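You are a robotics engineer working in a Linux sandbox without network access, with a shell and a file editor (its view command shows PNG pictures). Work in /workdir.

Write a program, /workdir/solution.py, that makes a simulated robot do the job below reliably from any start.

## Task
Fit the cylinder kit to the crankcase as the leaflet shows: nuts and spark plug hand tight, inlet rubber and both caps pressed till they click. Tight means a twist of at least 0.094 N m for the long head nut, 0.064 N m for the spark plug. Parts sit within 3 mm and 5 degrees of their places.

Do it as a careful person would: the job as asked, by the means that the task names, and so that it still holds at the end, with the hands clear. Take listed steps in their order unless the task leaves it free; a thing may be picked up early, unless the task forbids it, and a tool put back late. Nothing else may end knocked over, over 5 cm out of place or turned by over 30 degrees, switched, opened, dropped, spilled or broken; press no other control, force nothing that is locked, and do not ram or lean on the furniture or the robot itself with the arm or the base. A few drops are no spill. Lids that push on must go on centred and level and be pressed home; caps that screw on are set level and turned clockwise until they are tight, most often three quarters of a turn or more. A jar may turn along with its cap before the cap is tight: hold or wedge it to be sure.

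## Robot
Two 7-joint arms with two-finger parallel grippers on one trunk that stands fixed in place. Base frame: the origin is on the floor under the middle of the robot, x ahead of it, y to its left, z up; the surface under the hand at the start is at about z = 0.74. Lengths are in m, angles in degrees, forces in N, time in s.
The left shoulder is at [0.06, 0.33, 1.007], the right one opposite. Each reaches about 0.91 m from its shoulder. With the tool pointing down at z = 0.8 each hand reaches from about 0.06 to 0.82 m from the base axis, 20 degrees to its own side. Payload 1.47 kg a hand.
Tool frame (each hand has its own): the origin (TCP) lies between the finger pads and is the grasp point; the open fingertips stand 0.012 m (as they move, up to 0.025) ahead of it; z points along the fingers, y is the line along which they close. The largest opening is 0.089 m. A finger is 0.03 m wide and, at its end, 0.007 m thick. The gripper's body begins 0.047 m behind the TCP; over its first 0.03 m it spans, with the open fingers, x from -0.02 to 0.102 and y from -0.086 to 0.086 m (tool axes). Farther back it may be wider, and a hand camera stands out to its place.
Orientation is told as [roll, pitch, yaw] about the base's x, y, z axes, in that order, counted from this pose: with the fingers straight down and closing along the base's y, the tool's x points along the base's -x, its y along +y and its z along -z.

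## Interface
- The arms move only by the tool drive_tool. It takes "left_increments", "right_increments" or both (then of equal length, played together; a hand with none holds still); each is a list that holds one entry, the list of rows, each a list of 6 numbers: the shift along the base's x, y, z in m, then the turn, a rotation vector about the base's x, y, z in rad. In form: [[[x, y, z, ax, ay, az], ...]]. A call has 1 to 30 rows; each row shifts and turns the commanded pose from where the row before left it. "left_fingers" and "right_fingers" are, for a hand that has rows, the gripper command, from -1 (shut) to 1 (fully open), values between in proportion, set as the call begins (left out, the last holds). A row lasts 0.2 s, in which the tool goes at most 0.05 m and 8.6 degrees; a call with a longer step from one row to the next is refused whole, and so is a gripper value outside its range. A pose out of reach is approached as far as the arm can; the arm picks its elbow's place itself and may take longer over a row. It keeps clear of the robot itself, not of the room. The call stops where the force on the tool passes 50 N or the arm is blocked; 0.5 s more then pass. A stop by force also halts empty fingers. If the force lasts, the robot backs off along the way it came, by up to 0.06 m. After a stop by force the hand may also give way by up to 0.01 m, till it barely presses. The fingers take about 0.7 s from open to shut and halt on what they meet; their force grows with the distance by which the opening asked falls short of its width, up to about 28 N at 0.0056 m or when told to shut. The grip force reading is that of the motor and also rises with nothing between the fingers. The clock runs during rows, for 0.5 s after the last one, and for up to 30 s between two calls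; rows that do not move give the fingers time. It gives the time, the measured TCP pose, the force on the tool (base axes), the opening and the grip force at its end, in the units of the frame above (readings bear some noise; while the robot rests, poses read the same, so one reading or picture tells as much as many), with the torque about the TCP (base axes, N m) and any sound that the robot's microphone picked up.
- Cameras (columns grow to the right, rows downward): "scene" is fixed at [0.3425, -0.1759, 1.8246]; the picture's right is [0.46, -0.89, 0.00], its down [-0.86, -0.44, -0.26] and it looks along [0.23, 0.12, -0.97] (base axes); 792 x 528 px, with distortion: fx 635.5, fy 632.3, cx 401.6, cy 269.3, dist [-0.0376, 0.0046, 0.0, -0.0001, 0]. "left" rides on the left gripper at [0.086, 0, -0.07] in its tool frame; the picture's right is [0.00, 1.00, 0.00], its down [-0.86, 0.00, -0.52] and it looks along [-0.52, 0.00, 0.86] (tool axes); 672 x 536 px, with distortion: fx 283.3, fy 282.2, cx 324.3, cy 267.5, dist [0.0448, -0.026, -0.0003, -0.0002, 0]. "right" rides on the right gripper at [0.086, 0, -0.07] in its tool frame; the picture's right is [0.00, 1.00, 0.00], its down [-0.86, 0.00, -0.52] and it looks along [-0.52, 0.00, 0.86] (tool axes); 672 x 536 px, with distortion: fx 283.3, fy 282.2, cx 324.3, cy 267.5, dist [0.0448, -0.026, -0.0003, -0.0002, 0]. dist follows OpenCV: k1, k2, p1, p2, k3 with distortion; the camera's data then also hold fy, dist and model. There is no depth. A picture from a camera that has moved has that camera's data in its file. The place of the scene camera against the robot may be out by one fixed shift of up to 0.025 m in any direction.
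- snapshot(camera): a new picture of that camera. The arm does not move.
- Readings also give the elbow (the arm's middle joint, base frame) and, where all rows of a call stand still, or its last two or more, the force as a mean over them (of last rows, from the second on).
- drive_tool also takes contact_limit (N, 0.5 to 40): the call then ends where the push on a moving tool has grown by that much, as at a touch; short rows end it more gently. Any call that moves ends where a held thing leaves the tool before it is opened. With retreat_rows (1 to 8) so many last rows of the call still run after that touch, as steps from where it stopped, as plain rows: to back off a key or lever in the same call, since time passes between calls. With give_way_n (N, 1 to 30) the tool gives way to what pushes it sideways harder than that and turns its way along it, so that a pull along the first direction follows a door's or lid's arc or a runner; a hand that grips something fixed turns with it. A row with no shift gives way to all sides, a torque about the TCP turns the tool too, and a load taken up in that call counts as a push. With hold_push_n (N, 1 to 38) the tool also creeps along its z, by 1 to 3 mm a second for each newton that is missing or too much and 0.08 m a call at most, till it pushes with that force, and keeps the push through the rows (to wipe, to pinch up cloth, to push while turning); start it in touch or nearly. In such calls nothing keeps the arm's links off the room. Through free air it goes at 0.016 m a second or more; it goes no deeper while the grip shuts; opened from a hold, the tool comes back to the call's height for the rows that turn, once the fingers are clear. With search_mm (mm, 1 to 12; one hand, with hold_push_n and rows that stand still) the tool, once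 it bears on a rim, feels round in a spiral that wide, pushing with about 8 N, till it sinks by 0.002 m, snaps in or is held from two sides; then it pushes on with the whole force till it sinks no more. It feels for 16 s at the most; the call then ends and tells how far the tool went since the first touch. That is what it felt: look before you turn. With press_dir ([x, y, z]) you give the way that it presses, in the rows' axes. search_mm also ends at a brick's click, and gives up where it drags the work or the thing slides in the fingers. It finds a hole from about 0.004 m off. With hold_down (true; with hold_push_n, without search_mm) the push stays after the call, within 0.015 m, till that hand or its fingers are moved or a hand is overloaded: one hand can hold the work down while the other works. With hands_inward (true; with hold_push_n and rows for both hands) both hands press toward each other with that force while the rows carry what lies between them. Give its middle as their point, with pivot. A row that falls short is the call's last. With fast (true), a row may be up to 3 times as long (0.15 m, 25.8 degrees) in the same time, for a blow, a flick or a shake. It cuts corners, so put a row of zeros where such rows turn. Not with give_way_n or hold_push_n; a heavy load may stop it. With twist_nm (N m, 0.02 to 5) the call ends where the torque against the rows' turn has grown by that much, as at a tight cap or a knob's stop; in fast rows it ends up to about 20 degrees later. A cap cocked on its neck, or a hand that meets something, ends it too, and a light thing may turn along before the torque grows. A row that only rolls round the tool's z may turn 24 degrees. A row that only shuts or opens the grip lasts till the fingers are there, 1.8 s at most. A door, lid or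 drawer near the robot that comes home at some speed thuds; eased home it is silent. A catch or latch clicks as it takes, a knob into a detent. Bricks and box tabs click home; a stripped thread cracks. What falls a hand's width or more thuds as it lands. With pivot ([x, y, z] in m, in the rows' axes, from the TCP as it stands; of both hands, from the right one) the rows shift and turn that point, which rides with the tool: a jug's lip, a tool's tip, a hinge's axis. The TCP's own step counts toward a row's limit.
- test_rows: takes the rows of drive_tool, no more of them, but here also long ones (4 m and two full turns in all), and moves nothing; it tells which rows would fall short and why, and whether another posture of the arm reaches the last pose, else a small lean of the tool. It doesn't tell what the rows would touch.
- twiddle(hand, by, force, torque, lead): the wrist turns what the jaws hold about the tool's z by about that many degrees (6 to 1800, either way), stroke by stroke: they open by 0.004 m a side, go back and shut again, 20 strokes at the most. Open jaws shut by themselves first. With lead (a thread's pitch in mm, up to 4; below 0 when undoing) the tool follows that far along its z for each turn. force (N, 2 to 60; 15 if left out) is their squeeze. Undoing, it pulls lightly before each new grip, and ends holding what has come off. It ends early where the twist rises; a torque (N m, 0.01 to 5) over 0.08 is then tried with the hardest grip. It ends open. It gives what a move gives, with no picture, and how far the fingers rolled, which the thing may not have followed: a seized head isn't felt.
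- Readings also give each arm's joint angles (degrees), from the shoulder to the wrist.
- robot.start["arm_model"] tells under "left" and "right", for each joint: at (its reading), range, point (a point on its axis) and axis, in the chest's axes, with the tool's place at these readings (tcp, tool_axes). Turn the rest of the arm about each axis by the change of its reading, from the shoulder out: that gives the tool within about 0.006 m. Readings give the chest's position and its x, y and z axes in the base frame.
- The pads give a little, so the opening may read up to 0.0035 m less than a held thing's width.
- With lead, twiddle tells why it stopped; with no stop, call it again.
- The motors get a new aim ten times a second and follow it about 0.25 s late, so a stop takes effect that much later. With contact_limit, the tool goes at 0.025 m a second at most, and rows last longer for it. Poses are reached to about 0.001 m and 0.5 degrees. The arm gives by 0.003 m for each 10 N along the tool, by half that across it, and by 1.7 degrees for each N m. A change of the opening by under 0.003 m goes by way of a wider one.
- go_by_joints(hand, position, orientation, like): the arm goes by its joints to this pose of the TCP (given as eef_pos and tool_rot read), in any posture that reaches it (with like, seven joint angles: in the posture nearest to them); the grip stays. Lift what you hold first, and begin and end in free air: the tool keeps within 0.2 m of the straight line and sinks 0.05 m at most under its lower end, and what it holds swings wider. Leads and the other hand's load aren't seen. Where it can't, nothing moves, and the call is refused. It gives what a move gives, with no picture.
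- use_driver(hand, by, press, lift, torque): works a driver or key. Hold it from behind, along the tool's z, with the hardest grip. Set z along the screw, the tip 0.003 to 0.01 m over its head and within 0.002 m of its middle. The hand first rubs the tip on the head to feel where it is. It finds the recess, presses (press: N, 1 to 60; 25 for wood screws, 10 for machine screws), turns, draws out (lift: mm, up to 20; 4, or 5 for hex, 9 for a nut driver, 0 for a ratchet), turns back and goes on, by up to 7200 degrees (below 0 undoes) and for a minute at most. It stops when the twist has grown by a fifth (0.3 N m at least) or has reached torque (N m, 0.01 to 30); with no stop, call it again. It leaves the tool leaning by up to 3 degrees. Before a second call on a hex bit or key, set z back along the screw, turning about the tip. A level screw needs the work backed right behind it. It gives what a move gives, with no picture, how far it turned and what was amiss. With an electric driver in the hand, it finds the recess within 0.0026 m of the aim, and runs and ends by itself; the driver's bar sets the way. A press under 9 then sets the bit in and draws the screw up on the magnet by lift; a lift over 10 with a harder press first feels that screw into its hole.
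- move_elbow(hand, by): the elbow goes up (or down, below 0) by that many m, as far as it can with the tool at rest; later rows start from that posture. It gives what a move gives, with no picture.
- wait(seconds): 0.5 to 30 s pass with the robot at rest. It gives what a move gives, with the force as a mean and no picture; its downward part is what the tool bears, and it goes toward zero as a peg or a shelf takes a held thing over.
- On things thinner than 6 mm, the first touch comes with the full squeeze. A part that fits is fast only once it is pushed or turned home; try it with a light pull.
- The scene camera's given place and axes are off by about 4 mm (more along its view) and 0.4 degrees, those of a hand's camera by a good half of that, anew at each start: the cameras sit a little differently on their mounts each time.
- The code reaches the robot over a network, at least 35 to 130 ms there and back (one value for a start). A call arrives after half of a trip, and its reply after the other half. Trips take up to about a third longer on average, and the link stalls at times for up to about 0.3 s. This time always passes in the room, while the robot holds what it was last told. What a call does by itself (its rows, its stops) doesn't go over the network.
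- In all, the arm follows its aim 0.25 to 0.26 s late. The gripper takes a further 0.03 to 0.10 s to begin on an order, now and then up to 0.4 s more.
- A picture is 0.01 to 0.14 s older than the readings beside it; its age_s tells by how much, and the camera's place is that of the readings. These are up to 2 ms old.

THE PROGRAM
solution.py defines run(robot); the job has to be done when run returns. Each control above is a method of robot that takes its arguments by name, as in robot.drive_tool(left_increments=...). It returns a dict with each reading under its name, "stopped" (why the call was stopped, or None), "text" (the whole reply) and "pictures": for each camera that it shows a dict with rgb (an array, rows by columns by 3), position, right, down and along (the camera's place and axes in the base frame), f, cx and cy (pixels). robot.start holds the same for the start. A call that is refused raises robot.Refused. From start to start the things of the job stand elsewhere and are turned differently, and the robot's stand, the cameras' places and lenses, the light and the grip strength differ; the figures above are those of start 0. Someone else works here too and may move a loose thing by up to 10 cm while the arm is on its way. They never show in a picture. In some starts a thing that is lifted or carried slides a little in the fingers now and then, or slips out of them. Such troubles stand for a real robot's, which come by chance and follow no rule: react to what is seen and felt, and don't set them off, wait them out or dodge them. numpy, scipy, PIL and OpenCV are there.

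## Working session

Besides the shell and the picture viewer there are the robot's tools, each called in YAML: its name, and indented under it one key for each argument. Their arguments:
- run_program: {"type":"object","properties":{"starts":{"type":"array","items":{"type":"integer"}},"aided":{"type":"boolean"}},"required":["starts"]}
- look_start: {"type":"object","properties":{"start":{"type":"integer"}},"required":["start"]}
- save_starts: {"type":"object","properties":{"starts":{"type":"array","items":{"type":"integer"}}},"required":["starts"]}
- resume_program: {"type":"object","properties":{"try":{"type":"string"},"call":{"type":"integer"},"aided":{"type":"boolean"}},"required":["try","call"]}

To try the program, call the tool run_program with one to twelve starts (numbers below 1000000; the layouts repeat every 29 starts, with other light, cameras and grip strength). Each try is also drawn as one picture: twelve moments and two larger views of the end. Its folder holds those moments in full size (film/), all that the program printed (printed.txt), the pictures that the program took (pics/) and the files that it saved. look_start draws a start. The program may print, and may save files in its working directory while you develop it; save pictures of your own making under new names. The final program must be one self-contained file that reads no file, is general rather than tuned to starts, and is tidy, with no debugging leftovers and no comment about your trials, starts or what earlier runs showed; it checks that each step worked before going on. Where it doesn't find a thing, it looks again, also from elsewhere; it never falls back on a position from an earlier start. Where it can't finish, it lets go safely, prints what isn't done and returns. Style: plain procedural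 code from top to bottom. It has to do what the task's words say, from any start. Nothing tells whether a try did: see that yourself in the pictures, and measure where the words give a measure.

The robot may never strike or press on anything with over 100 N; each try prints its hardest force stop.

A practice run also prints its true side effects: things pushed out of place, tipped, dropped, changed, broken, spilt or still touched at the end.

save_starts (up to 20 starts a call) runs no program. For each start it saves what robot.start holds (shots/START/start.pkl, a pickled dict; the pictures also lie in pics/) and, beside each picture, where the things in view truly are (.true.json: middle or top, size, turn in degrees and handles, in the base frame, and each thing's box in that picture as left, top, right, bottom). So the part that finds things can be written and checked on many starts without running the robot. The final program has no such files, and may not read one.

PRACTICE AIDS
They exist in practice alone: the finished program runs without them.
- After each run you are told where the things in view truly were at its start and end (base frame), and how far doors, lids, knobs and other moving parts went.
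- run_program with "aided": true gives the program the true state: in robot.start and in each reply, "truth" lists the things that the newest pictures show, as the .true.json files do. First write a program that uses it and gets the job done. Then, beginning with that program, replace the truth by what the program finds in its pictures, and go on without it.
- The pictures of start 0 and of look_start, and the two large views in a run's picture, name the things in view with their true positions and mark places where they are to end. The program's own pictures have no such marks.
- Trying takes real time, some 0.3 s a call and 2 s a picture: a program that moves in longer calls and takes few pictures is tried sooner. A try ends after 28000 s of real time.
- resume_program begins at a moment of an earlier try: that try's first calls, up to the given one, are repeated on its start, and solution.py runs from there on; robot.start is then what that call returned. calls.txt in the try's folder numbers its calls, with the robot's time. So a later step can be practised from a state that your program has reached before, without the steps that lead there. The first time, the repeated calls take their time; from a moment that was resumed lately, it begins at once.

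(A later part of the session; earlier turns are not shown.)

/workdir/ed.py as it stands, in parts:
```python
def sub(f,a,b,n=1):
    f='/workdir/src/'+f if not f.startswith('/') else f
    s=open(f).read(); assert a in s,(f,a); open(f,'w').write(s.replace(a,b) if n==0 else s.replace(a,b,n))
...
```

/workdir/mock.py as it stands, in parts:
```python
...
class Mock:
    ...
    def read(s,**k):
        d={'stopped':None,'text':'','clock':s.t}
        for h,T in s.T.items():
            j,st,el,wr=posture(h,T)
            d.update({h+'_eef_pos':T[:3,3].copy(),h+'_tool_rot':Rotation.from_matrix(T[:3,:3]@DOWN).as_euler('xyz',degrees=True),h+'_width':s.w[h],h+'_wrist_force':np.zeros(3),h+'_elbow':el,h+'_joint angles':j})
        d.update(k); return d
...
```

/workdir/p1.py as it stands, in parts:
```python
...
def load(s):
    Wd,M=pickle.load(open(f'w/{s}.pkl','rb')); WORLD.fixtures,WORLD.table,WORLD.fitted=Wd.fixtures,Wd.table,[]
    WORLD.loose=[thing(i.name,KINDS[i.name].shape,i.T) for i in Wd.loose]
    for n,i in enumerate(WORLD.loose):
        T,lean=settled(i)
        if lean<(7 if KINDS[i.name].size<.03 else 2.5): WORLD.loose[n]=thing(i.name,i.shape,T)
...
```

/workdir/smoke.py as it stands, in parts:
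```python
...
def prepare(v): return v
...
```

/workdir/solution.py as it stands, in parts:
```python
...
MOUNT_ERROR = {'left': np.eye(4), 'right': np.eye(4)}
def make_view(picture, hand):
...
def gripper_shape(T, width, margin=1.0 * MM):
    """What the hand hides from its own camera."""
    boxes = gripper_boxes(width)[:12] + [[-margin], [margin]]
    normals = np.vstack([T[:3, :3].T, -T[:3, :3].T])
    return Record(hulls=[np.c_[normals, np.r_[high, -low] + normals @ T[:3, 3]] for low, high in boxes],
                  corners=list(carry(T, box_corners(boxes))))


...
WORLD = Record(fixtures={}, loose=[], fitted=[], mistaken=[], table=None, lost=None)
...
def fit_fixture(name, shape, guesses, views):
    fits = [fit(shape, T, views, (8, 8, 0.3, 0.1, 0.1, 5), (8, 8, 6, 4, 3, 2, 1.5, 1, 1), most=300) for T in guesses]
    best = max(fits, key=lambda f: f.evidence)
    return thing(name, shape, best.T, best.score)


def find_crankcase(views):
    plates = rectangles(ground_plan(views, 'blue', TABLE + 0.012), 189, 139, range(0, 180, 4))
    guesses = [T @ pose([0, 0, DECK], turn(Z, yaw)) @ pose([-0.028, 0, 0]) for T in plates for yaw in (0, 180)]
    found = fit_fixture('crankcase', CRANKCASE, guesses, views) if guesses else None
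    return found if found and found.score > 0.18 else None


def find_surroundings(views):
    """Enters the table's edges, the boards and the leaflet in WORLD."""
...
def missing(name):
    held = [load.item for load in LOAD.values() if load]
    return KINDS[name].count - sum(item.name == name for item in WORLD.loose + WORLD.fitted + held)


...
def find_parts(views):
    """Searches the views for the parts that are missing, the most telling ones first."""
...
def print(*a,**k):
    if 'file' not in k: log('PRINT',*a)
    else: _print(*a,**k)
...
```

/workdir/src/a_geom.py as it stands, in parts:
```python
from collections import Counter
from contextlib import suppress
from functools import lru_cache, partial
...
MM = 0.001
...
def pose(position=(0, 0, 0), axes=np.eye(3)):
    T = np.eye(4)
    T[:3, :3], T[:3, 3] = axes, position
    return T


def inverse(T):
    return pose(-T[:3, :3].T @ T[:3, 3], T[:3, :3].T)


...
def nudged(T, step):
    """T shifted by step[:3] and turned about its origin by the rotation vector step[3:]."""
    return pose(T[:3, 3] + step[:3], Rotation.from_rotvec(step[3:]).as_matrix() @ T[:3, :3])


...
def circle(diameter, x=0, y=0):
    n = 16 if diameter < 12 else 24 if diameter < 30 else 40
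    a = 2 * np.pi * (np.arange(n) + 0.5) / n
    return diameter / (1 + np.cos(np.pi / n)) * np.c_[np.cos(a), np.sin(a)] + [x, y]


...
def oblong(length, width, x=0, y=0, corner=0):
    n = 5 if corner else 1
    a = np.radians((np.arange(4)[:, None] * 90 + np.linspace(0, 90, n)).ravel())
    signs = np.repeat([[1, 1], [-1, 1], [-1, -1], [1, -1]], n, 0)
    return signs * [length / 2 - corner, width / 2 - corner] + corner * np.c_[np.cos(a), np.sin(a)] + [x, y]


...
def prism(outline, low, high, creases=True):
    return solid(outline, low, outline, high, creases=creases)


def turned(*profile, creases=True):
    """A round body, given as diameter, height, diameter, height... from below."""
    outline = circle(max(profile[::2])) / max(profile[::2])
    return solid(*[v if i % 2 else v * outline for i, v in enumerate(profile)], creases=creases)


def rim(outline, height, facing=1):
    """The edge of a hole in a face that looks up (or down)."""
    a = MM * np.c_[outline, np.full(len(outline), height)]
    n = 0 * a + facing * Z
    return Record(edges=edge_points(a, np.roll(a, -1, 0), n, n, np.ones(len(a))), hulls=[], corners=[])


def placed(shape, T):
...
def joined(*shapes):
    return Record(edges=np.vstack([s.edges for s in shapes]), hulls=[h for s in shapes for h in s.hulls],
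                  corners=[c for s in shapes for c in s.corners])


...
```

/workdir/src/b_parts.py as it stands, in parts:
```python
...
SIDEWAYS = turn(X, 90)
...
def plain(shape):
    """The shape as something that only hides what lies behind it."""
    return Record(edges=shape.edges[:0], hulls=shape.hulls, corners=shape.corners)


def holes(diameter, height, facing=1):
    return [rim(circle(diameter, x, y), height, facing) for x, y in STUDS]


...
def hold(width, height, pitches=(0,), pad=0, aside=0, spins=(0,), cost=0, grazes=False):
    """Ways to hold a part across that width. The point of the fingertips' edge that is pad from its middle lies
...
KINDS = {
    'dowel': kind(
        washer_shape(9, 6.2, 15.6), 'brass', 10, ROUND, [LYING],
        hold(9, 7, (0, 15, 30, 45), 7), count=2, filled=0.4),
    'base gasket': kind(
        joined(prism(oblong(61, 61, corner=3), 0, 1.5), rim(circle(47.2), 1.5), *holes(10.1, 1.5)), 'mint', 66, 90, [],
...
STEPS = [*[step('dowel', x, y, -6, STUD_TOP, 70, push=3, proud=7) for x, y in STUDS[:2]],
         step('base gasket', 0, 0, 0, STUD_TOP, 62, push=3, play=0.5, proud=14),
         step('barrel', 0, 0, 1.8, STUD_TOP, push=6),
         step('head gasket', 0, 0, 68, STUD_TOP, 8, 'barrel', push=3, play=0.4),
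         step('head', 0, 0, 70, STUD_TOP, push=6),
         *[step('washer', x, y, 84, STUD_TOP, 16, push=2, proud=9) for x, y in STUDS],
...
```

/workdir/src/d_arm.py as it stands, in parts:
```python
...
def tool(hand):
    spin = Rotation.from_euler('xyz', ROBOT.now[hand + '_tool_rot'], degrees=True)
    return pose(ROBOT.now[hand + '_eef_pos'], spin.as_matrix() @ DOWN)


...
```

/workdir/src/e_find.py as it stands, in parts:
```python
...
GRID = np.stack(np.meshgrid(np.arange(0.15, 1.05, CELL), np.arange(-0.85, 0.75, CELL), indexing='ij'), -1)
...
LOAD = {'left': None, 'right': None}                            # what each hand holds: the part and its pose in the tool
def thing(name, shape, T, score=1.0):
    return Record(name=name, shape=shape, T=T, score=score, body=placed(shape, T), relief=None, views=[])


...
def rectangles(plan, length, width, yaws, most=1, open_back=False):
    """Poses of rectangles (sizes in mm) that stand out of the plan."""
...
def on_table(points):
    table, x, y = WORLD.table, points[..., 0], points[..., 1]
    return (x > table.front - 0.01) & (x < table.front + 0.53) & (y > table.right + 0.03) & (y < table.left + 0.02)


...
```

```bash
cd /workdir; cat src/j_insert.py src/k_main.py; cat hook.py
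```

```text
# ---------------------------------------------------------------- putting a part in

HOVER = 12 * MM                                                # how far over its first touch a part is lined up


def seat_of(step, hand, view=None):
    """The part's place as that hand measures it: on the crankcase, in line with the part that guides it."""
    crankcase = CRANKCASE_SEEN[hand]
    guide = next((item for item in WORLD.fitted if item.name == step.guide), None)
    if not guide:
        return crankcase @ step.seat
    T = crankcase @ guide.on_crankcase
    if view:
        screens = [*screens_for(T[:3, 3], guide), *placed(LOAD[hand].item.shape, held(hand)).hulls]
        T = fit(guide.shape, T, [view], (0.3, 0.3, 0.05, 0.05, 0.05, 0.5), (2, 1.5, 1, 1), screens).T
    return shifted(crankcase @ step.seat, (T - crankcase @ step.seat)[:3, 3] * [1, 1, 0])


def feel_in(hand, push):
    """Feels round for the hole under a part that bears on a rim; tells whether the part is then held in it."""
    return 'sank' in (drive(hand, 3 * STILL, hold_push_n=max(push, 4), search_mm=3, press_dir=[0, 0, -1]) or '')


def sink(hand, step, seat, rise, insist):
    """Lowers the part till it is that far over its seat or bears there, and tells whether it is in. Where it catches,
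    it feels its way, unless it is better aimed anew: a part that clicks, or one that came down aside of its entry."""
    height = lambda: held(hand)[2, 3] - seat[2, 3]
    end = rise if rise and not step.thread else rise - 2.5 * MM
    far_enough = max(rise + (2.8 if step.clicks else 1.1) * MM, min(step.drop, step.entry - 4 * MM))
    for _ in range(3):
        for level, pace, more in ((step.entry - 4 * MM, MM, 0), (end + 0.018, 2.5 * MM, 5), (end, MM, 2)):
            depth = height() - max(level, end)
            if depth > 0.5 * MM and lower(hand, depth, step.push + more, pace):
                break
        aside = height() > step.entry - MM and np.linalg.norm((held(hand) - seat)[:2, 3]) > 1.1 * MM
        if aside and not insist and rise < step.entry:
            return False
        if step.clicks and height() > far_enough:
            bear_down(hand, 6)
        if height() < far_enough or step.clicks and not insist:
            return height() < far_enough
        before, caught = height(), feel_in(hand, step.push)
        if height() < far_enough or height() > before - MM:
            break
    return height() < max(far_enough, step.entry + (1 if caught else -3) * MM)


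def screw_in(hand, thread):
    """Turns the part until the twist is reached. One that gets tight far too soon is taken off again."""
    rolled = 0
    for _ in range(5):
        reply = call('twiddle', hand=hand, by=1800, lead=thread.pitch, force=15, torque=thread.twist)
        rolled += reply['fingers rolled']
        if 'torque asked for' in (reply['stopped'] or ''):
            if rolled / 360 * thread.pitch * MM > 3.5 * MM:
                return True
            call('twiddle', hand=hand, by=-min(rolled + 720, 1800), lead=-thread.pitch, force=25)
            raise Trouble('the thread did not run freely')
    return False


def click_home(hand, clicks, pushes):
    """Presses harder and harder until so many parts have clicked, or the fingers slide. Tells whether they have."""
    start = tool(hand)[2, 3]
    for push in pushes:
        if ROBOT.clicks < clicks and tool(hand)[2, 3] > start - 8 * MM:
            bear_down(hand, push)
    return ROBOT.clicks >= clicks


def put_in(step, plan):
    """Takes the held part to its place and fits it. Tells whether it was felt or heard to be fast there."""
    hand, load = plan.hand, LOAD[plan.hand]
    spin = inverse(step.seat) @ plan.leave.T
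    over = lambda seat, height: shifted(seat, (step.entry + height) * Z) @ inverse(load.T)
    travel(hand, over(seat_of(step, hand) @ spin, HOVER))
    for attempt in range(4):
        seat = seat_of(step, hand, check_load(hand)) @ spin
        if angle((load.T @ load.hold.tool)[:3, 2], Z) > (4 if step.thread else 10):
            raise Trouble(f'the {step.name} has swung between the fingers')
        deeper = (seat @ load.hold.tool @ load.T - seat)[2, 3]
        rise = plan.leave.rise and max(plan.leave.rise + deeper, 0)
        line_up(hand, over(seat, 2 * MM), (HOVER - 2 * MM) * Z, contact_limit=6)
        if sink(hand, step, seat, step.thread.start if step.thread else rise, attempt > 1):
            break
        lift(hand, (over(seat, HOVER) - tool(hand))[2, 3])
    else:
        raise Trouble(f'the {step.name} does not go in')
    if step.play or rise > step.entry - 0.5 * MM:
        bob(hand, lambda: (seat - held(hand))[:3, 3] * [1, 1, 0], 1.5 * MM * Z, step.play or 0.4 * MM)
    fast = screw_in(hand, step.thread) if step.thread else step.clicks and click_home(hand, step.clicks, (6, 9, 12, 14, 17))
    let_go(hand)
    return fast


def press_home(step, item, clicks):
    """Presses the part from above with shut fingers until so many parts have clicked."""
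    top = np.vstack(item.shape.corners)[:, 2].max() / MM
    presses = hold(0, top) + hold(0, top, (12, 20, 30, 40), 15)
    ways = ways_in(step, for_both_hands(presses), item)
    if not ways:
        raise Trouble(f'the {step.name} cannot be pressed from above')
    hand, i = min(ways, key=lambda key: ways[key].cost)
    touch = seat_of(step, hand) @ inverse(step.seat) @ ways[hand, i].T @ presses[i].tool
    use(hand)
    travel(hand, shifted(touch, 0.025 * Z), 0)
    line_up(hand, shifted(touch, 6 * MM * Z), 0.019 * Z, contact_limit=4)
    lower(hand, 8 * MM, 3)
    click_home(hand, clicks, (6, 10, 14, 18, 22, 26))
    lift(hand, 0.025)


def sighted(step, seat, views):
    """The best fit of the part at or over its place."""
    kind, screens = KINDS[step.name], screens_for(seat[:3, 3])
    heights = np.arange(0, min(step.entry, 12 * MM) + MM, 3 * MM)
    guesses = [shifted(seat, height * Z) @ pose(axes=turn(Z, yaw))
               for height in heights for yaw in ((0, 20, 40) if step.thread else (0,))]
    return max((fit(kind.shape, T, views, (0.5, 0.5, 2, 3, 3, 4), (2, 1.5, 1, 1, 1), screens) for T in guesses),
               key=lambda found: found.evidence)


def seated(step, found, seat):
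    high = abs(found.T[2, 3] - seat[2, 3]) > (2.5 if step.thread else 2) * MM
    return found.score > 0.18 and not high and angle(found.T[:3, 2], Z) < 4.5


def inspect(step, hand):
    """Looks at the part's place: from where the hand is and, as long as there is doubt, from other sides."""
    seat, kind = seat_of(step, hand), KINDS[step.name]
    points = outline(thing(step.name, kind.shape, seat))
    views = [prepare(photograph(hand))]
    found = sighted(step, seat, views)
    for yaw, sure in ((bearings(hand, tool(hand))[5], 0.4), (190, 0.3)):
        if not seated(step, found, seat) or found.score < sure:
            views += close_views(hand, points, yaw, 0.17, elevations=(55, 70, 45, 35))
            found = sighted(step, seat, views)
    home = seated(step, found, seat) or found.score > 0.3 and 0 < found.T[2, 3] - seat[2, 3] < step.proud
    T = pose([*found.T[:2, 3], seat[2, 3]], turn(Z, heading(found.T[:3, 0]))) if home else found.T
    item = thing(step.name, kind.shape, T, found.score)
    item.seated, item.on_crankcase = home, inverse(CRANKCASE_SEEN[hand]) @ T
    return item
# ---------------------------------------------------------------- the job

def press_all():
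    """Presses again on the fitted parts that click, as long as a click is missing. Tells whether none is."""
    tops = {tuple(step.seat[:2, 3]): (step, item) for step, item in zip(STEPS, WORLD.fitted) if step.clicks}
    clicks = max([step.clicks for step, _ in tops.values()], default=0)
    for step, item in reversed(tops.values()):
        if ROBOT.clicks < clicks:
            with suppress(Trouble):
                press_home(step, item, clicks)
    return ROBOT.clicks >= clicks


def confirm(step, hand, fast):
    """Tells whether the part is home. One that is at its place but not home counts as loose again."""
    item = inspect(step, hand)
    if item.seated and (fast or not step.thread and item.score > 0.25):
        WORLD.fitted.append(item)
        if step.clicks:
            press_all()
        return True
    if item.score > 0.25:
        WORLD.loose.append(item)
    else:
        WORLD.lost = hand, item.T[:3, 3]
    return False


def carry_out(plan, tried):
    """Looks at the part if the hand has yet to, else moves it. Tells whether it is then fitted."""
    step = step_for(plan.item)
    try:
        if not seen_by(plan.hand, plan.item):
            tried['looks'] += 1
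            look_closely(plan.item, plan.hand, bearings(plan.hand, plan.take.T @ plan.hold.tool)[5])
            return False
        tried[plan.key] += 1
        take_up(plan)
        if plan.direct:
            return confirm(step, plan.hand, put_in(step, plan))
        set_down(plan.hand, plan.leave.T)
        return False
    except Trouble:
        tried[plan.hand] += 1
        raise


def free_up(items, last_resort, tried):
    """For parts with no promising plan: takes a closer look at one, or moves what is in its way."""
    for item in items:
        if not item.views:
            return look_closely(item, min(SHOULDER, key=lambda hand: bearings(hand, item.T)[0]), 180)
    plan = best_plan([other for item in items for other in in_the_way(item)], tried) or last_resort
    if not plan:
        tried['attempts'] += 4
        for item in items:
            item.views = []
        raise Trouble('there is no hold for it')
    carry_out(plan, tried)


def advance(step, tried):
    """Does the next thing that the step needs; tells whether that completed it."""
    if WORLD.lost:
        (hand, point), WORLD.lost = WORLD.lost, None
        if np.linalg.norm((point - seat_of(step, hand)[:3, 3])[:2]) < 0.03 and confirm(step, hand, False):
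            return True
        WORLD.lost = None
        if missing(step.name):
            look_round(hand, point)
    items = [item for item in WORLD.loose if item.name == step.name]
    if not items:
        tried['attempts'] += 4
        return search(step.name)
    plan = best_plan(items, tried)
    return carry_out(plan, tried) if promising(plan) else free_up(items, plan, tried)


def clear_engine(tried):
    """Sets aside a part that the engine would shut in; tells whether there is none left."""
    plan = best_plan(filter(shut_in, WORLD.loose), tried)
    return not plan or carry_out(plan, tried)


def persist(what, attempt, most=30):
    """Repeats the attempt until it tells that it is done, and tidies up after each trouble."""
    tried = Counter()
    while tried['attempts'] < most:
        tried['attempts'] += 1
        try:
            if attempt(tried):
                return True
        except Trouble as trouble:
            print(f'{what}: {trouble}; trying again')
            free_hands()
    return False


def fit_part(step):
    if not persist(step.name, partial(advance, step)):
        raise Trouble(f'the {step.name} could not be fitted')


def run(robot):
    ROBOT.link, ROBOT.now = robot, robot.start
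    try:
        take_stand()
        survey()
        persist('making room', clear_engine, 8)
        for step in STEPS:
            fit_part(step)
        if not press_all():
            print('Not done: the inlet rubber or a cap was not heard to click.')
    except Trouble as trouble:
        print(f'Stopped: {trouble}. Not fitted:', ', '.join(step.name for step in STEPS[len(WORLD.fitted):]))
    for hand in SHOULDER:
        with suppress(Trouble):
            travel(hand, parking(hand))

# ---- development hooks (not part of the solution)
import pickle, time, re
np.set_printoptions(precision=1,suppress=True,linewidth=200)
DEV=Record(f=None,n=0,tag='',save=True,calls=0)
def log(*a):
    if DEV.f is None: DEV.f=open('log.txt','w')
    print('%4.0f'%(ROBOT.now.get('clock',0) if ROBOT.now else 0),*a,file=DEV.f,flush=True)
def show(T): return '%s y%.0f t%.1f'%(np.round(T[:3,3]*1000,1),heading(T[:3,0]),angle(T[:3,2],Z))
def mmdeg(d): return d*np.repeat([1000,57.3],3)
def _wrap(name):
    def deco(f):
        orig=globals()[name]; globals()[name]=lambda *a,**k: f(orig,*a,**k)
    return deco
def _bare(i): return Record(name=i.name,T=i.T,score=i.score,on_crankcase=getattr(i,'on_crankcase',None))
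def _state():
    return dict(fixtures={k:_bare(v) for k,v in WORLD.fixtures.items()},loose=[_bare(i) for i in WORLD.loose],fitted=[_bare(i) for i in WORLD.fitted],table=WORLD.table,mount=dict(MOUNT_ERROR),seen=dict(CRANKCASE_SEEN),tints=dict(TINTS),calls=DEV.calls)
@_wrap('photograph')
def _(o,hand):
    view=o(hand); DEV.n+=1; DEV.calls+=1; view.name='%03d'%DEV.n
    ok,jpg=cv2.imencode('.png',view.rgb.astype(np.uint8),[cv2.IMWRITE_PNG_COMPRESSION,1]); L=LOAD[hand]
    st=_state(); st.pop('tints')
    pickle.dump(dict(png=jpg,hand=hand,given=view.given,focal=view.focal,centre=view.centre,dist=view.dist,width=opening(hand),mount=MOUNT_ERROR[hand],tag=DEV.tag,state=st,load=L and (L.item.name,L.T,L.hold)),open(view.name+'.pkl','wb'))
    return view
@_wrap('call')
def _(o,control,**a):
    DEV.calls+=1; open('last.txt','w').write('%s %d %s %s'%(time.ctime(),DEV.calls,control,a))
    try: return o(control,**a)
    finally:
        t=ROBOT.now['text']; st=ROBOT.now['stopped']; h=re.findall(r'heard: [^\n]*',t)
        if h or (st and 'as much as was asked' not in st and 'search_mm' not in a and control!='twiddle'): log('   !',control,h,(st or '')[:110])
        if control=='twiddle': log('   twiddle',ROBOT.now.get('fingers rolled'),ROBOT.now.get('strokes'),(st or '')[:70],'z %.1f'%((tool(a['hand'])[2,3]-DECK)*1000))
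@_wrap('travel')
def _(o,hand,goal,width=None):
    try: o(hand,goal,width)
    finally:
        j,st,el,wr=posture(hand,tool(hand)); e=np.array(ROBOT.now[hand+'_elbow'])-el; m=difference(goal,tool(hand))
        if np.linalg.norm(e)>0.12 or ROBOT.now['stopped'] or not arrived(hand,goal):
            log('   travel',hand,(goal[:3,3]*1000).round(),'miss',mmdeg(m),'elbow off %.0f'%(np.linalg.norm(e)*1000),np.array(ROBOT.now[hand+'_joint angles']).round(),j.round())
@_wrap('survey')
def _(o):
    o(); log('survey',' '.join('%s %.2f'%(k[:5],v.score) for k,v in WORLD.fixtures.items()),'|',' '.join('%s %.0f'%(i.name.split()[-1][:4],i.score*100) for i in WORLD.loose),'| missing',[n for n in KINDS if missing(n)],'| L-R',mmdeg(difference(CRANKCASE_SEEN['left'],CRANKCASE_SEEN['right']))[[0,1,2,5]])
@_wrap('search')
def _(o,name):
    n=DEV.n; o(name); log('  search',name,'views',n+1,DEV.n,'missing',[n for n in KINDS if missing(n)])
@_wrap('look_round')
def _(o,hand,point):
    n=DEV.n; o(hand,point); log('  search near views',n+1,DEV.n,'missing',[n for n in KINDS if missing(n)])
@_wrap('fit_part')
def _(o,step):
    k=[i for i,s in enumerate(STEPS) if s is step][0]; log('==',k,step.name,'call',DEV.calls); pickle.dump(_state(),open('state%02d.pk'%k,'wb')); o(step)
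@_wrap('look_closely')
def _(o,item,hand,yaw):
    o(item,hand,yaw); new=[i for i in WORLD.loose if i.name==item.name][-1:]
    log('  look',item.name[-6:],hand[0],'#%d'%DEV.n,'was %.2f'%item.score,*['now %.2f %s moved %s'%(i.score,show(i.T),(middle(i)-middle(item))*1000) for i in new],'LOST' if WORLD.lost else '')
@_wrap('still_there')
def _(o,item,view,screens):
    DEV.still=rated(item.name, fit(item.shape, item.T, [view], (0.3,) * 6, (1.5, 1), screens), [view]).score; return o(item,view,screens)
@_wrap('take_up')
def _(o,plan):
    DEV.still=-1; h=plan.hand; tl=lambda T: angle((T@plan.hold.tool)[:3,2],-Z)
    log('  plan',h[0],'hold',plan.key[1],'cost %.1f tilt %.0f>%.0f'%(plan.cost,tl(plan.take.T),tl(plan.leave.T)),'rise %.0f'%(plan.leave.rise*1e3) if plan.direct else 'STAGE '+show(plan.leave.T))
    try: o(plan)
    finally:
        L=LOAD[h]; log('  take #%d still %.2f w %.1f'%(DEV.n,DEV.still,opening(h)*1000),*(['shift',(L.origin[:3,3]-plan.take.T[:3,3])*1000,'off',mmdeg(difference(L.T@L.hold.tool,np.eye(4)))[[0,2,4]]] if L else []))
@_wrap('check_load')
def _(o,hand):
    a=LOAD[hand].T; v=o(hand)
    if a is not LOAD[hand].T: log('  load #%d SLID'%DEV.n,mmdeg(difference(LOAD[hand].T,a))[[0,1,2,4]],'w %.1f'%(opening(hand)*1000))
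    return v
@_wrap('seat_of')
def _(o,step,hand,view=None):
    T=o(step,hand,view)
    if view:
        DEV.seat=T
    return T
def _where(hand):
    return '%s F %s'%((held(hand)[:3,3]-DEV.seat[:3,3])*1000,force(hand)) if LOAD[hand] and hasattr(DEV,'seat') else ''
@_wrap('lower')
def _(o,hand,depth,push,pace=MM):
    r=o(hand,depth,push,pace); log('   lower %.0f'%(depth*1000),'STOP' if r else '',_where(hand)); return r
@_wrap('feel_in')
def _(o,hand,push):
    r=o(hand,push); log('   feel',_where(hand),(ROBOT.now['stopped'] or '')[30:70]); return r
@_wrap('bob')
def _(o,hand,miss,back,play):
    n=DEV.calls; m=miss()*1e3; o(hand,miss,back,play)
    if DEV.calls>n: log('   bob',DEV.calls-n,m,miss()*1e3)
DEV.t0=time.time(); DEV.limit=72*60
@_wrap('advance')
def _(o,step,tried):
    if time.time()-DEV.t0>DEV.limit: tried['attempts']=99; raise Trouble('DEV out of real time')
    return o(step,tried)
@_wrap('holding')
def _(o,hand):
    r=o(hand)
    if not r: log('   not holding: w %.1f grip %.1f'%(opening(hand)*1e3,ROBOT.now[hand+'_grasp_force']))
    return r
@_wrap('press_home')
def _(o,step,item,n):
    log('  PRESS',step.name,ROBOT.clicks,n)
    try: o(step,item,n)
    except Trouble as t: log('  PRESS FAILED',t); raise
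@_wrap('bear_down')
def _(o,hand,push):
    z=tool(hand)[2,3]; o(hand,push); log('   bear',push,'dz %.1f'%((tool(hand)[2,3]-z)*1000),_where(hand) or force(hand),'clicks',ROBOT.clicks)
@_wrap('sighted')
def _(o,step,seat,views):
    f=o(step,seat,views); log('  sight #%d n%d %.2f'%(DEV.n,len(views),f.score),(f.T[:3,3]-seat[:3,3])*1000,'tilt %.1f'%angle(f.T[:3,2],Z),'ok' if seated(step,f,seat) else 'NOT SEATED'); return f
@_wrap('put_in')
def _(o,step,plan):
    r=o(step,plan)
    if not r and (step.clicks or step.thread): log('  NOT FAST')
    return r
_print=print
def print(*a,**k):
    if 'file' not in k: log('PRINT',*a)
    else: _print(*a,**k)
def restore(path):
    s=pickle.load(open(path,'rb')); shapes={'crankcase':CRANKCASE,'left board':LEFT_BOARD,'right board':RIGHT_BOARD,'leaflet':LEAFLET,**{k:v.shape for k,v in KINDS.items()}}
    def full(b):
        t=thing(b.name,shapes[b.name],b.T,b.score); t.on_crankcase=b.on_crankcase; return t
    WORLD.fixtures={k:full(v) for k,v in s['fixtures'].items()}; WORLD.loose=list(map(full,s['loose'])); WORLD.fitted=list(map(full,s['fitted'])); WORLD.table=s['table']
    MOUNT_ERROR.update(s['mount']); CRANKCASE_SEEN.update(s['seen']); TINTS.update(s['tints']); DEV.calls=s['calls']
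```

```bash
cd /workdir; awk 'length>124{print FILENAME":"FNR": "length": "$0}' src/*.py; cat ed.py; ls runs/038_start200 | head -20; for s in 200 201 202 203; do echo == $s; cat runs/038_start$s/printed.txt | head; grep -n "sight" runs/038_start$s/log.txt 2>/dev/null | sed -n '11,16p'; done
```

```text
src/b_parts.py:37: 127:     prism(oblong(89.6, 83.8, corner=11.6), 15, 66), plain(prism(oblong(56, 56), 5, 16)), prism(oblong(61, 61, corner=4), 0, 7),
src/b_parts.py:40: 125:     placed(joined(turned(30.5, 20, 30.5, 56, 33.5, 56, 33.5, 61), rim(circle(21.5), 61)), pose([0, 0, 27.5 * MM], SIDEWAYS)))
src/d_arm.py:3: 130: ROBOT = Record(link=None, now=None, clicks=0)                  # clicks: how many parts were heard to snap home and not to pop out
src/e_find.py:152: 128:     boards = sorted(rectangles(grey * (GRID[..., 0] < xs.min() + 0.42), 280, 220, range(-45, 46, 3), 2), key=lambda T: -T[1, 3])
src/e_find.py:162: 126:     """The hulls of the other things that may stand between a camera and the point. A board hides only what lies beside it."""
src/e_find.py:249: 125:     answer = (cv2.GaussianBlur(plan, (0, 0), width / 4) - 0.7 * cv2.GaussianBlur(plan, (0, 0), width / 1.5)) * on_table(GRID)
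src/h_plan.py:127: 126:     """The ways to take the part up: by its usual holds and, if these are poor or in doubt, by holds found for how it lies."""
src/h_plan.py:183: 131:     holds = {key: takes[key].hold for key in sorted(takes, key=lambda key: takes[key].cost + abs(takes[key].hold.tool[0, 2]))[:20]}
src/h_plan.py:258: 131:     built = [thing(step.name, KINDS[step.name].shape, crankcase @ step.seat) for step in takewhile(lambda s: s is not last, STEPS)]
src/i_handle.py:115: 126:     LOAD[hand] = Record(item=item, hold=hold, T=nudged(np.eye(4), off) @ inverse(hold.tool), origin=goal @ inverse(hold.tool))
def sub(f,a,b,n=1):
    f='/workdir/src/'+f if not f.startswith('/') else f
    s=open(f).read(); assert a in s,(f,a); open(f,'w').write(s.replace(a,b) if n==0 else s.replace(a,b,n))
def redef(f,name,new):
    """replace the top-level def of that name"""
    import re
    f='/workdir/src/'+f; s=open(f).read(); m=re.search(r'^def %s\(.*?(?=\n\n\n|\Z)'%name,s,re.S|re.M); assert m,(f,name)
    tail=s[m.end():]; open(f,'w').write(s[:m.start()]+new.strip('\n')+(tail if tail else '\n') if new.strip() else s[:m.start()]+tail.lstrip('\n'))
001.pkl
002.pkl
003.pkl
004.pkl
005.pkl
006.pkl
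007.pkl
008.pkl
009.pkl
010.pkl
011.pkl
012.pkl
013.pkl
014.pkl
015.pkl
016.pkl
017.pkl
018.pkl
019.pkl
020.pkl
== 200
72: 477   sight #65 n3 0.59 [-0.2 -0.2 -0.1] tilt 0.3 ok
79: 519   sight #70 n1 0.12 [ 0.  -0.  -0.3] tilt 0.0 NOT SEATED
80: 527   sight #72 n3 0.58 [-0.1 -0.   0.5] tilt 0.5 ok
87: 564   sight #77 n1 0.14 [ 0.1  0.  -0.9] tilt 0.2 NOT SEATED
88: 571   sight #79 n3 0.71 [-0.1  0.4 -0.3] tilt 0.4 ok
96: 743   sight #84 n1 0.34 [ 0.2 -0.1  0.5] tilt 0.5 ok
== 201
94: 622   sight #83 n1 0.40 [ 0.5 -0.4  2.1] tilt 0.6 NOT SEATED
95: 630   sight #85 n3 0.62 [ 0.3 -0.3  0.8] tilt 0.1 ok
103: 676   sight #90 n1 0.22 [-0.   0.   0.3] tilt 0.1 ok
104: 685   sight #92 n3 0.70 [0.1 0.4 1.2] tilt 1.1 ok
113: 854   sight #99 n1 0.49 [-0.  -0.   1.1] tilt 0.9 ok
121:1039   sight #106 n1 0.41 [-0.1  0.  -0.9] tilt 2.8 ok
== 202
75: 630   sight #72 n3 0.40 [0.  0.2 0.1] tilt 0.7 ok
81: 667   sight #77 n1 0.15 [-0.1 -0.   1.4] tilt 0.4 NOT SEATED
82: 676   sight #79 n3 0.54 [0.3 0.5 0.7] tilt 1.0 ok
91: 721   sight #84 n1 0.00 [0. 0. 0.] tilt 0.1 NOT SEATED
92: 729   sight #86 n3 0.48 [0.2 0.3 0.8] tilt 0.2 ok
101: 922   sight #91 n1 0.46 [ 0.  -0.2  0.6] tilt 1.8 ok
== 203
66: 486   sight #63 n3 0.61 [ 0.2 -0.3  0.7] tilt 0.2 ok
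72: 526   sight #68 n1 0.30 [-0.   0.1  0.1] tilt 0.1 ok
73: 534   sight #70 n3 0.47 [ 0.3 -0.5  0.5] tilt 1.4 ok
81: 590   sight #75 n1 0.17 [-0.   0.   2.1] tilt 0.3 NOT SEATED
82: 598   sight #77 n3 0.52 [-0.3  0.7  1.6] tilt 1.7 ok
89: 642   sight #82 n1 0.20 [ 0.  -0.   8.2] tilt 0.2 NOT SEATED
```

View /workdir/runs/038_start200/film.png

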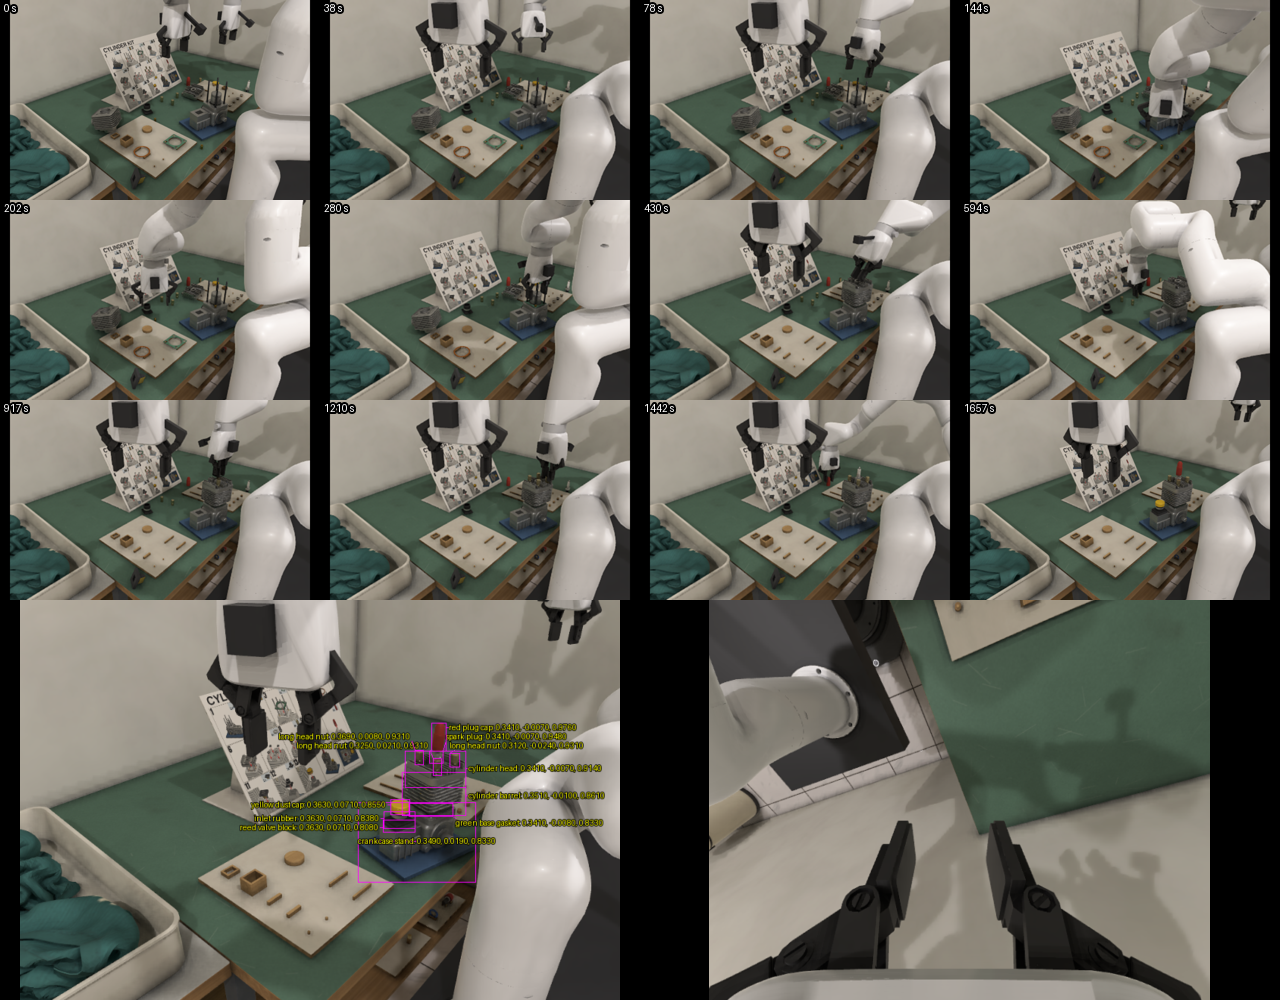

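```bash
cd /workdir; export OMP_NUM_THREADS=1 OPENBLAS_NUM_THREADS=1
grep -n -E "== 1[0-4] |twiddle|sight" runs/038_start200/log.txt | sed -n '/== 10/,/== 14/p' | cut -c1-150
python3 - <<'EOF'
from ed import *
sub('b_parts.py',"""    prism(oblong(89.6, 83.8, corner=11.6), 15, 66), plain(prism(oblong(56, 56), 5, 16)), prism(oblong(61, 61, corner=4), 0, 7),
    prism(circle(45.3), -15, 0), prism(circle(44.6), 66, 68.5), rim(circle(40.2), 68.5),
    *holes(9.4, 66), *holes(9.6, 0, -1),
    placed(joined(turned(30.5, 20, 30.5, 56, 33.5, 56, 33.5, 61), rim(circle(21.5), 61)), pose([0, 0, 27.5 * MM], SIDEWAYS)))""",
"""    prism(oblong(89.6, 83.8, corner=11.6), 15, 66), plain(prism(oblong(56, 56), 5, 16)),
    prism(oblong(61, 61, corner=4), 0, 7), prism(circle(45.3), -15, 0), prism(circle(44.6), 66, 68.5),
    rim(circle(40.2), 68.5), *holes(9.4, 66), *holes(9.6, 0, -1),
    placed(joined(turned(30.5, 20, 30.5, 56, 33.5, 56, 33.5, 61), rim(circle(21.5), 61)),
           pose([0, 0, 27.5 * MM], SIDEWAYS)))""")
sub('d_arm.py',"""ROBOT = Record(link=None, now=None, clicks=0)                  # clicks: how many parts were heard to snap home and not to pop out
""","""# now: the latest readings. clicks: how many parts were heard to snap home and not to pop out.
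ROBOT = Record(link=None, now=None, clicks=0)
""")
sub('e_find.py',"""    boards = sorted(rectangles(grey * (GRID[..., 0] < xs.min() + 0.42), 280, 220, range(-45, 46, 3), 2), key=lambda T: -T[1, 3])
    for T, name, shape in zip(boards, ""","""    front = GRID[..., 0] < xs.min() + 0.42
    plates = sorted(rectangles(grey * front, 280, 220, range(-45, 46, 3), 2), key=lambda T: -T[1, 3])
    for T, name, shape in zip(plates, """)
sub('e_find.py','''    """The hulls of the other things that may stand between a camera and the point. A board hides only what lies beside it."""''',
'''    """The hulls of the other things that may stand between a camera and the point.
    A board hides only what lies beside it."""''')
sub('e_find.py',"""    answer = (cv2.GaussianBlur(plan, (0, 0), width / 4) - 0.7 * cv2.GaussianBlur(plan, (0, 0), width / 1.5)) * on_table(GRID)
""","""    spot, surround = (cv2.GaussianBlur(plan, (0, 0), width / n) for n in (4, 1.5))
    answer = (spot - 0.7 * surround) * on_table(GRID)
""")
sub('h_plan.py','''    """The ways to take the part up: by its usual holds and, if these are poor or in doubt, by holds found for how it lies."""''',
'''    """The ways to take the part up: by its usual holds and, if these are poor or in doubt,
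    by holds found for how it lies."""''')
sub('h_plan.py',"""    holds = {key: takes[key].hold for key in sorted(takes, key=lambda key: takes[key].cost + abs(takes[key].hold.tool[0, 2]))[:20]}
""","""    ranked = sorted(takes, key=lambda key: takes[key].cost + abs(takes[key].hold.tool[0, 2]))
    holds = {key: takes[key].hold for key in ranked[:20]}
""")
sub('h_plan.py',"""    built = [thing(step.name, KINDS[step.name].shape, crankcase @ step.seat) for step in takewhile(lambda s: s is not last, STEPS)]
""","""    built = [thing(step.name, KINDS[step.name].shape, crankcase @ step.seat)
             for step in takewhile(lambda step: step is not last, STEPS)]
""")
sub('i_handle.py',"""    LOAD[hand] = Record(item=item, hold=hold, T=nudged(np.eye(4), off) @ inverse(hold.tool), origin=goal @ inverse(hold.tool))
""","""    LOAD[hand] = Record(item=item, hold=hold, T=nudged(np.eye(4), off) @ inverse(hold.tool),
                        origin=goal @ inverse(hold.tool))
""")
sub('a_geom.py',"from collections import Counter\n",'''"""Fits the cylinder kit to the crankcase.

The hands' cameras find each thing by fitting the edges of its shape to the pictures. Then the parts go on in the
leaflet's order: each is measured from near by, taken up, lined up over its place, lowered by feel, screwed or pressed
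home and looked at, before the next one is begun.
"""
from collections import Counter
''')
EOF
cat > final.sh <<'EOF'
#!/bin/sh
cd /workdir && python3 -c "import glob;open('solution.py','w').write('\n\n'.join(open(f).read().rstrip('\n')+'\n' for f in sorted(glob.glob('src/[a-y]_*.py'))))"
EOF
chmod +x final.sh; ./final.sh; wc -l solution.py; python3 -m py_compile solution.py; diff -r src_bak7 src | head -90; grep -n -E "open\(|pickle|truth|DEV|import " solution.py; head -30 smoke.py
```

```text
89: 571 == 10 nut call 377
94: 666    twiddle 1060.0 7  z 126.9
95: 740    twiddle 1032.0 8 the twist at the wrist rose to the torque asked for z 124.2
96: 743   sight #84 n1 0.34 [ 0.2 -0.1  0.5] tilt 0.5 ok
97: 750   sight #86 n3 0.41 [ 0.  -0.3  0.2] tilt 0.7 ok
98: 750 == 11 nut call 413
104: 854    twiddle 1240.0 8  z 130.4
105: 917    twiddle 826.0 7 the twist at the wrist rose to the torque asked for z 127.0
106: 920   sight #91 n1 0.37 [-0.1 -0.  -0.4] tilt 3.0 ok
107: 928   sight #93 n3 0.45 [ 0.1  0.  -0.3] tilt 0.3 ok
108: 928 == 12 nut call 450
113:1020    twiddle 1050.0 7  z 127.0
114:1094    twiddle 1032.0 8 the twist at the wrist rose to the torque asked for z 123.5
115:1097   sight #98 n1 0.35 [-0.2  0.1  0. ] tilt 0.3 ok
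116:1106   sight #100 n3 0.43 [0.1 0.1 1.2] tilt 1.4 ok
117:1106 == 13 nut call 484
122:1210    twiddle 1230.0 8  z 128.7
123:1274    twiddle 851.0 7 the twist at the wrist rose to the torque asked for z 126.4
124:1276   sight #105 n1 0.41 [-0.1  0.1 -1.2] tilt 3.6 ok
125:1276 == 14 spark plug call 515
1920 solution.py
diff -r src_bak7/a_geom.py src/a_geom.py
0a1,6
> """Fits the cylinder kit to the crankcase.
> 
> The hands' cameras find each thing by fitting the edges of its shape to the pictures. Then the parts go on in the
> leaflet's order: each is measured from near by, taken up, lined up over its place, lowered by feel, screwed or pressed
> home and looked at, before the next one is begun.
> """
diff -r src_bak7/b_parts.py src/b_parts.py
37,40c37,41
<     prism(oblong(89.6, 83.8, corner=11.6), 15, 66), plain(prism(oblong(56, 56), 5, 16)), prism(oblong(61, 61, corner=4), 0, 7),
<     prism(circle(45.3), -15, 0), prism(circle(44.6), 66, 68.5), rim(circle(40.2), 68.5),
<     *holes(9.4, 66), *holes(9.6, 0, -1),
<     placed(joined(turned(30.5, 20, 30.5, 56, 33.5, 56, 33.5, 61), rim(circle(21.5), 61)), pose([0, 0, 27.5 * MM], SIDEWAYS)))
---
>     prism(oblong(89.6, 83.8, corner=11.6), 15, 66), plain(prism(oblong(56, 56), 5, 16)),
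>     prism(oblong(61, 61, corner=4), 0, 7), prism(circle(45.3), -15, 0), prism(circle(44.6), 66, 68.5),
>     rim(circle(40.2), 68.5), *holes(9.4, 66), *holes(9.6, 0, -1),
>     placed(joined(turned(30.5, 20, 30.5, 56, 33.5, 56, 33.5, 61), rim(circle(21.5), 61)),
>            pose([0, 0, 27.5 * MM], SIDEWAYS)))
diff -r src_bak7/d_arm.py src/d_arm.py
3c3,4
< ROBOT = Record(link=None, now=None, clicks=0)                  # clicks: how many parts were heard to snap home and not to pop out
---
> # now: the latest readings. clicks: how many parts were heard to snap home and not to pop out.
> ROBOT = Record(link=None, now=None, clicks=0)
diff -r src_bak7/e_find.py src/e_find.py
152,153c152,154
<     boards = sorted(rectangles(grey * (GRID[..., 0] < xs.min() + 0.42), 280, 220, range(-45, 46, 3), 2), key=lambda T: -T[1, 3])
<     for T, name, shape in zip(boards, ('left board', 'right board'), (LEFT_BOARD, RIGHT_BOARD)):
---
>     front = GRID[..., 0] < xs.min() + 0.42
>     plates = sorted(rectangles(grey * front, 280, 220, range(-45, 46, 3), 2), key=lambda T: -T[1, 3])
>     for T, name, shape in zip(plates, ('left board', 'right board'), (LEFT_BOARD, RIGHT_BOARD)):
162c163,164
<     """The hulls of the other things that may stand between a camera and the point. A board hides only what lies beside it."""
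---
>     """The hulls of the other things that may stand between a camera and the point.
>     A board hides only what lies beside it."""
249c251,252
<     answer = (cv2.GaussianBlur(plan, (0, 0), width / 4) - 0.7 * cv2.GaussianBlur(plan, (0, 0), width / 1.5)) * on_table(GRID)
---
>     spot, surround = (cv2.GaussianBlur(plan, (0, 0), width / n) for n in (4, 1.5))
>     answer = (spot - 0.7 * surround) * on_table(GRID)
diff -r src_bak7/h_plan.py src/h_plan.py
127c127,128
<     """The ways to take the part up: by its usual holds and, if these are poor or in doubt, by holds found for how it lies."""
---
>     """The ways to take the part up: by its usual holds and, if these are poor or in doubt,
>     by holds found for how it lies."""
183c184,185
<     holds = {key: takes[key].hold for key in sorted(takes, key=lambda key: takes[key].cost + abs(takes[key].hold.tool[0, 2]))[:20]}
---
>     ranked = sorted(takes, key=lambda key: takes[key].cost + abs(takes[key].hold.tool[0, 2]))
>     holds = {key: takes[key].hold for key in ranked[:20]}
258c260,261
<     built = [thing(step.name, KINDS[step.name].shape, crankcase @ step.seat) for step in takewhile(lambda s: s is not last, STEPS)]
---
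>     built = [thing(step.name, KINDS[step.name].shape, crankcase @ step.seat)
>              for step in takewhile(lambda step: step is not last, STEPS)]
diff -r src_bak7/i_handle.py src/i_handle.py
115c115,116
<     LOAD[hand] = Record(item=item, hold=hold, T=nudged(np.eye(4), off) @ inverse(hold.tool), origin=goal @ inverse(hold.tool))
---
>     LOAD[hand] = Record(item=item, hold=hold, T=nudged(np.eye(4), off) @ inverse(hold.tool),
>                         origin=goal @ inverse(hold.tool))
7:from collections import Counter
8:from contextlib import suppress
9:from functools import lru_cache, partial
10:from itertools import product, takewhile
11:from types import SimpleNamespace as Record
13:import cv2
14:import numpy as np
15:from scipy.linalg import block_diag, eigvalsh
16:from scipy.spatial.transform import Rotation
# logic smoke test with a kinematic mock and faked perception
import sys,os,pickle,numpy as np
os.makedirs('/tmp/smoke',exist_ok=True); os.chdir('/tmp/smoke')
import glob
G={'__name__':'sol'}
for f in sorted(glob.glob('/workdir/src/[a-y]_*.py')): exec(compile(open(f).read(),f,'exec'),G)
src=open('/workdir/mock.py').read().split("if __name__")[0].replace('from dev import *','')
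exec(src,G)
exec('''
import pickle
Mock.twiddle=lambda s,**a: s.read(**{'fingers rolled':2000},stopped='the twist at the wrist rose to the torque asked for')
def photograph(hand):
    T=tool(hand)
    return Record(hand=hand,rgb=np.zeros((536,672,3),np.float32),given=T@CAMERA_MOUNT,focal=np.array([283.,283]),centre=np.array([330.,268]),dist=np.zeros(5),gripper=gripper_shape(T,opening(hand)),free=np.ones((536,672)))
def prepare(v): return v
def fit(shape,T,*a,**k): return Record(T=T,score=.8,evidence=1)
def colour_share(*a): return 1
def candidate(*a): return None
def holding(h): return True
def survey():
    Wd,M=pickle.load(open(f'/workdir/w/{START}.pkl','rb')); WORLD.fixtures,WORLD.table,WORLD.fitted=Wd.fixtures,Wd.table,[]
    WORLD.loose=[thing(i.name,KINDS[i.name].shape,i.T,i.score) for i in Wd.loose]
    CRANKCASE_SEEN.update(left=WORLD.fixtures['crankcase'].T,right=WORLD.fixtures['crankcase'].T)
''',G)
exec(compile(open('/workdir/hook.py').read().replace("pickle.dump(dict(png","0 and pickle.dump(dict(png"),'hook','exec'),G)
for s in sys.argv[1:]:
    G['START']=int(s); m=G['Mock'](); G['run'](m); print(s,'sim time',m.t,'calls',G['DEV'].calls,'pics',G['DEV'].n)
```

```bash
cd /workdir; export OMP_NUM_THREADS=1 OPENBLAS_NUM_THREADS=1
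(timeout 200 python3 smoke.py 88 > /tmp/smoke.out 2>&1 &) 
cat > /tmp/chk.py <<'EOF'
import pickle,numpy as np,cv2,time,sys
sys.path.insert(0,'/workdir')
import solution as S
t=time.time(); views=[]
for n in range(1,21):
    d=pickle.load(open('/workdir/runs/038_start200/%03d.pkl'%n,'rb'))
    rgb=cv2.imdecode(d['png'],1)
    g=d['given']
    v=S.make_view(dict(rgb=rgb,right=g[:3,0],down=g[:3,1],along=g[:3,2],position=g[:3,3],f=d['focal'][0],fy=d['focal'][1],cx=d['centre'][0],cy=d['centre'][1],dist=d['dist']),d['hand'])
    v.gripper=S.gripper_shape(g@S.inverse(S.CRANKCASE and S.CAMERA_MOUNT),d['width']); views.append(S.prepare(v))
S.WORLD.fixtures['crankcase']=S.find_crankcase(views[:12]); S.find_surroundings(views[:12])
st=pickle.load(open('/workdir/runs/038_start200/state00.pk','rb')); S.MOUNT_ERROR.update(st['mount'])
for name,item in S.WORLD.fixtures.items(): S.WORLD.fixtures[name]=S.fit_fixture(name,item.shape,[item.T],views)
S.find_parts(views)
print({k:round(v.score,2) for k,v in S.WORLD.fixtures.items()},[(i.name,round(i.score,2)) for i in S.WORLD.loose],[n for n in S.KINDS if S.missing(n)],time.time()-t)
EOF
timeout 300 python3 /tmp/chk.py; grep survey runs/038_start200/log.txt; sleep 3; cat /tmp/smoke.out; cp solution.py final_candidate.py; md5sum solution.py
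```

```text
{'crankcase': np.float64(0.7), 'leaflet': np.float64(0.81), 'left board': np.float64(0.65), 'right board': np.float64(0.58)} [('inlet cap', np.float64(0.75)), ('plug cap', np.float64(0.74)), ('inlet rubber', np.float64(0.61)), ('reed block', np.float64(0.56)), ('barrel', np.float64(0.77)), ('head', np.float64(0.54)), ('washer', np.float64(0.82)), ('washer', np.float64(0.83)), ('washer', np.float64(0.77)), ('washer', np.float64(0.63)), ('head gasket', np.float64(0.78)), ('base gasket', np.float64(0.71)), ('dowel', np.float64(0.55)), ('dowel', np.float64(0.59)), ('nut', np.float64(0.49)), ('nut', np.float64(0.49)), ('nut', np.float64(0.47)), ('nut', np.float64(0.47)), ('spark plug', np.float64(0.47))] [] 33.32635259628296
 105 survey crank 0.70 leafl 0.81 left  0.65 right 0.58 | cap 75 cap 74 rubb 61 bloc 56 barr 77 head 54 wash 82 wash 83 wash 77 wash 63 gask 78 gask 71 dowe 55 dowe 59 nut 49 nut 49 nut 47 nut 47 plug 47 | missing [] | L-R [ 0.   0.2 -0.5 -0.1]
88 sim time 1030.600000000061 calls 699 pics 99
6b9fa7cc297a263f5bf89cfdc3aefb24  solution.py
```

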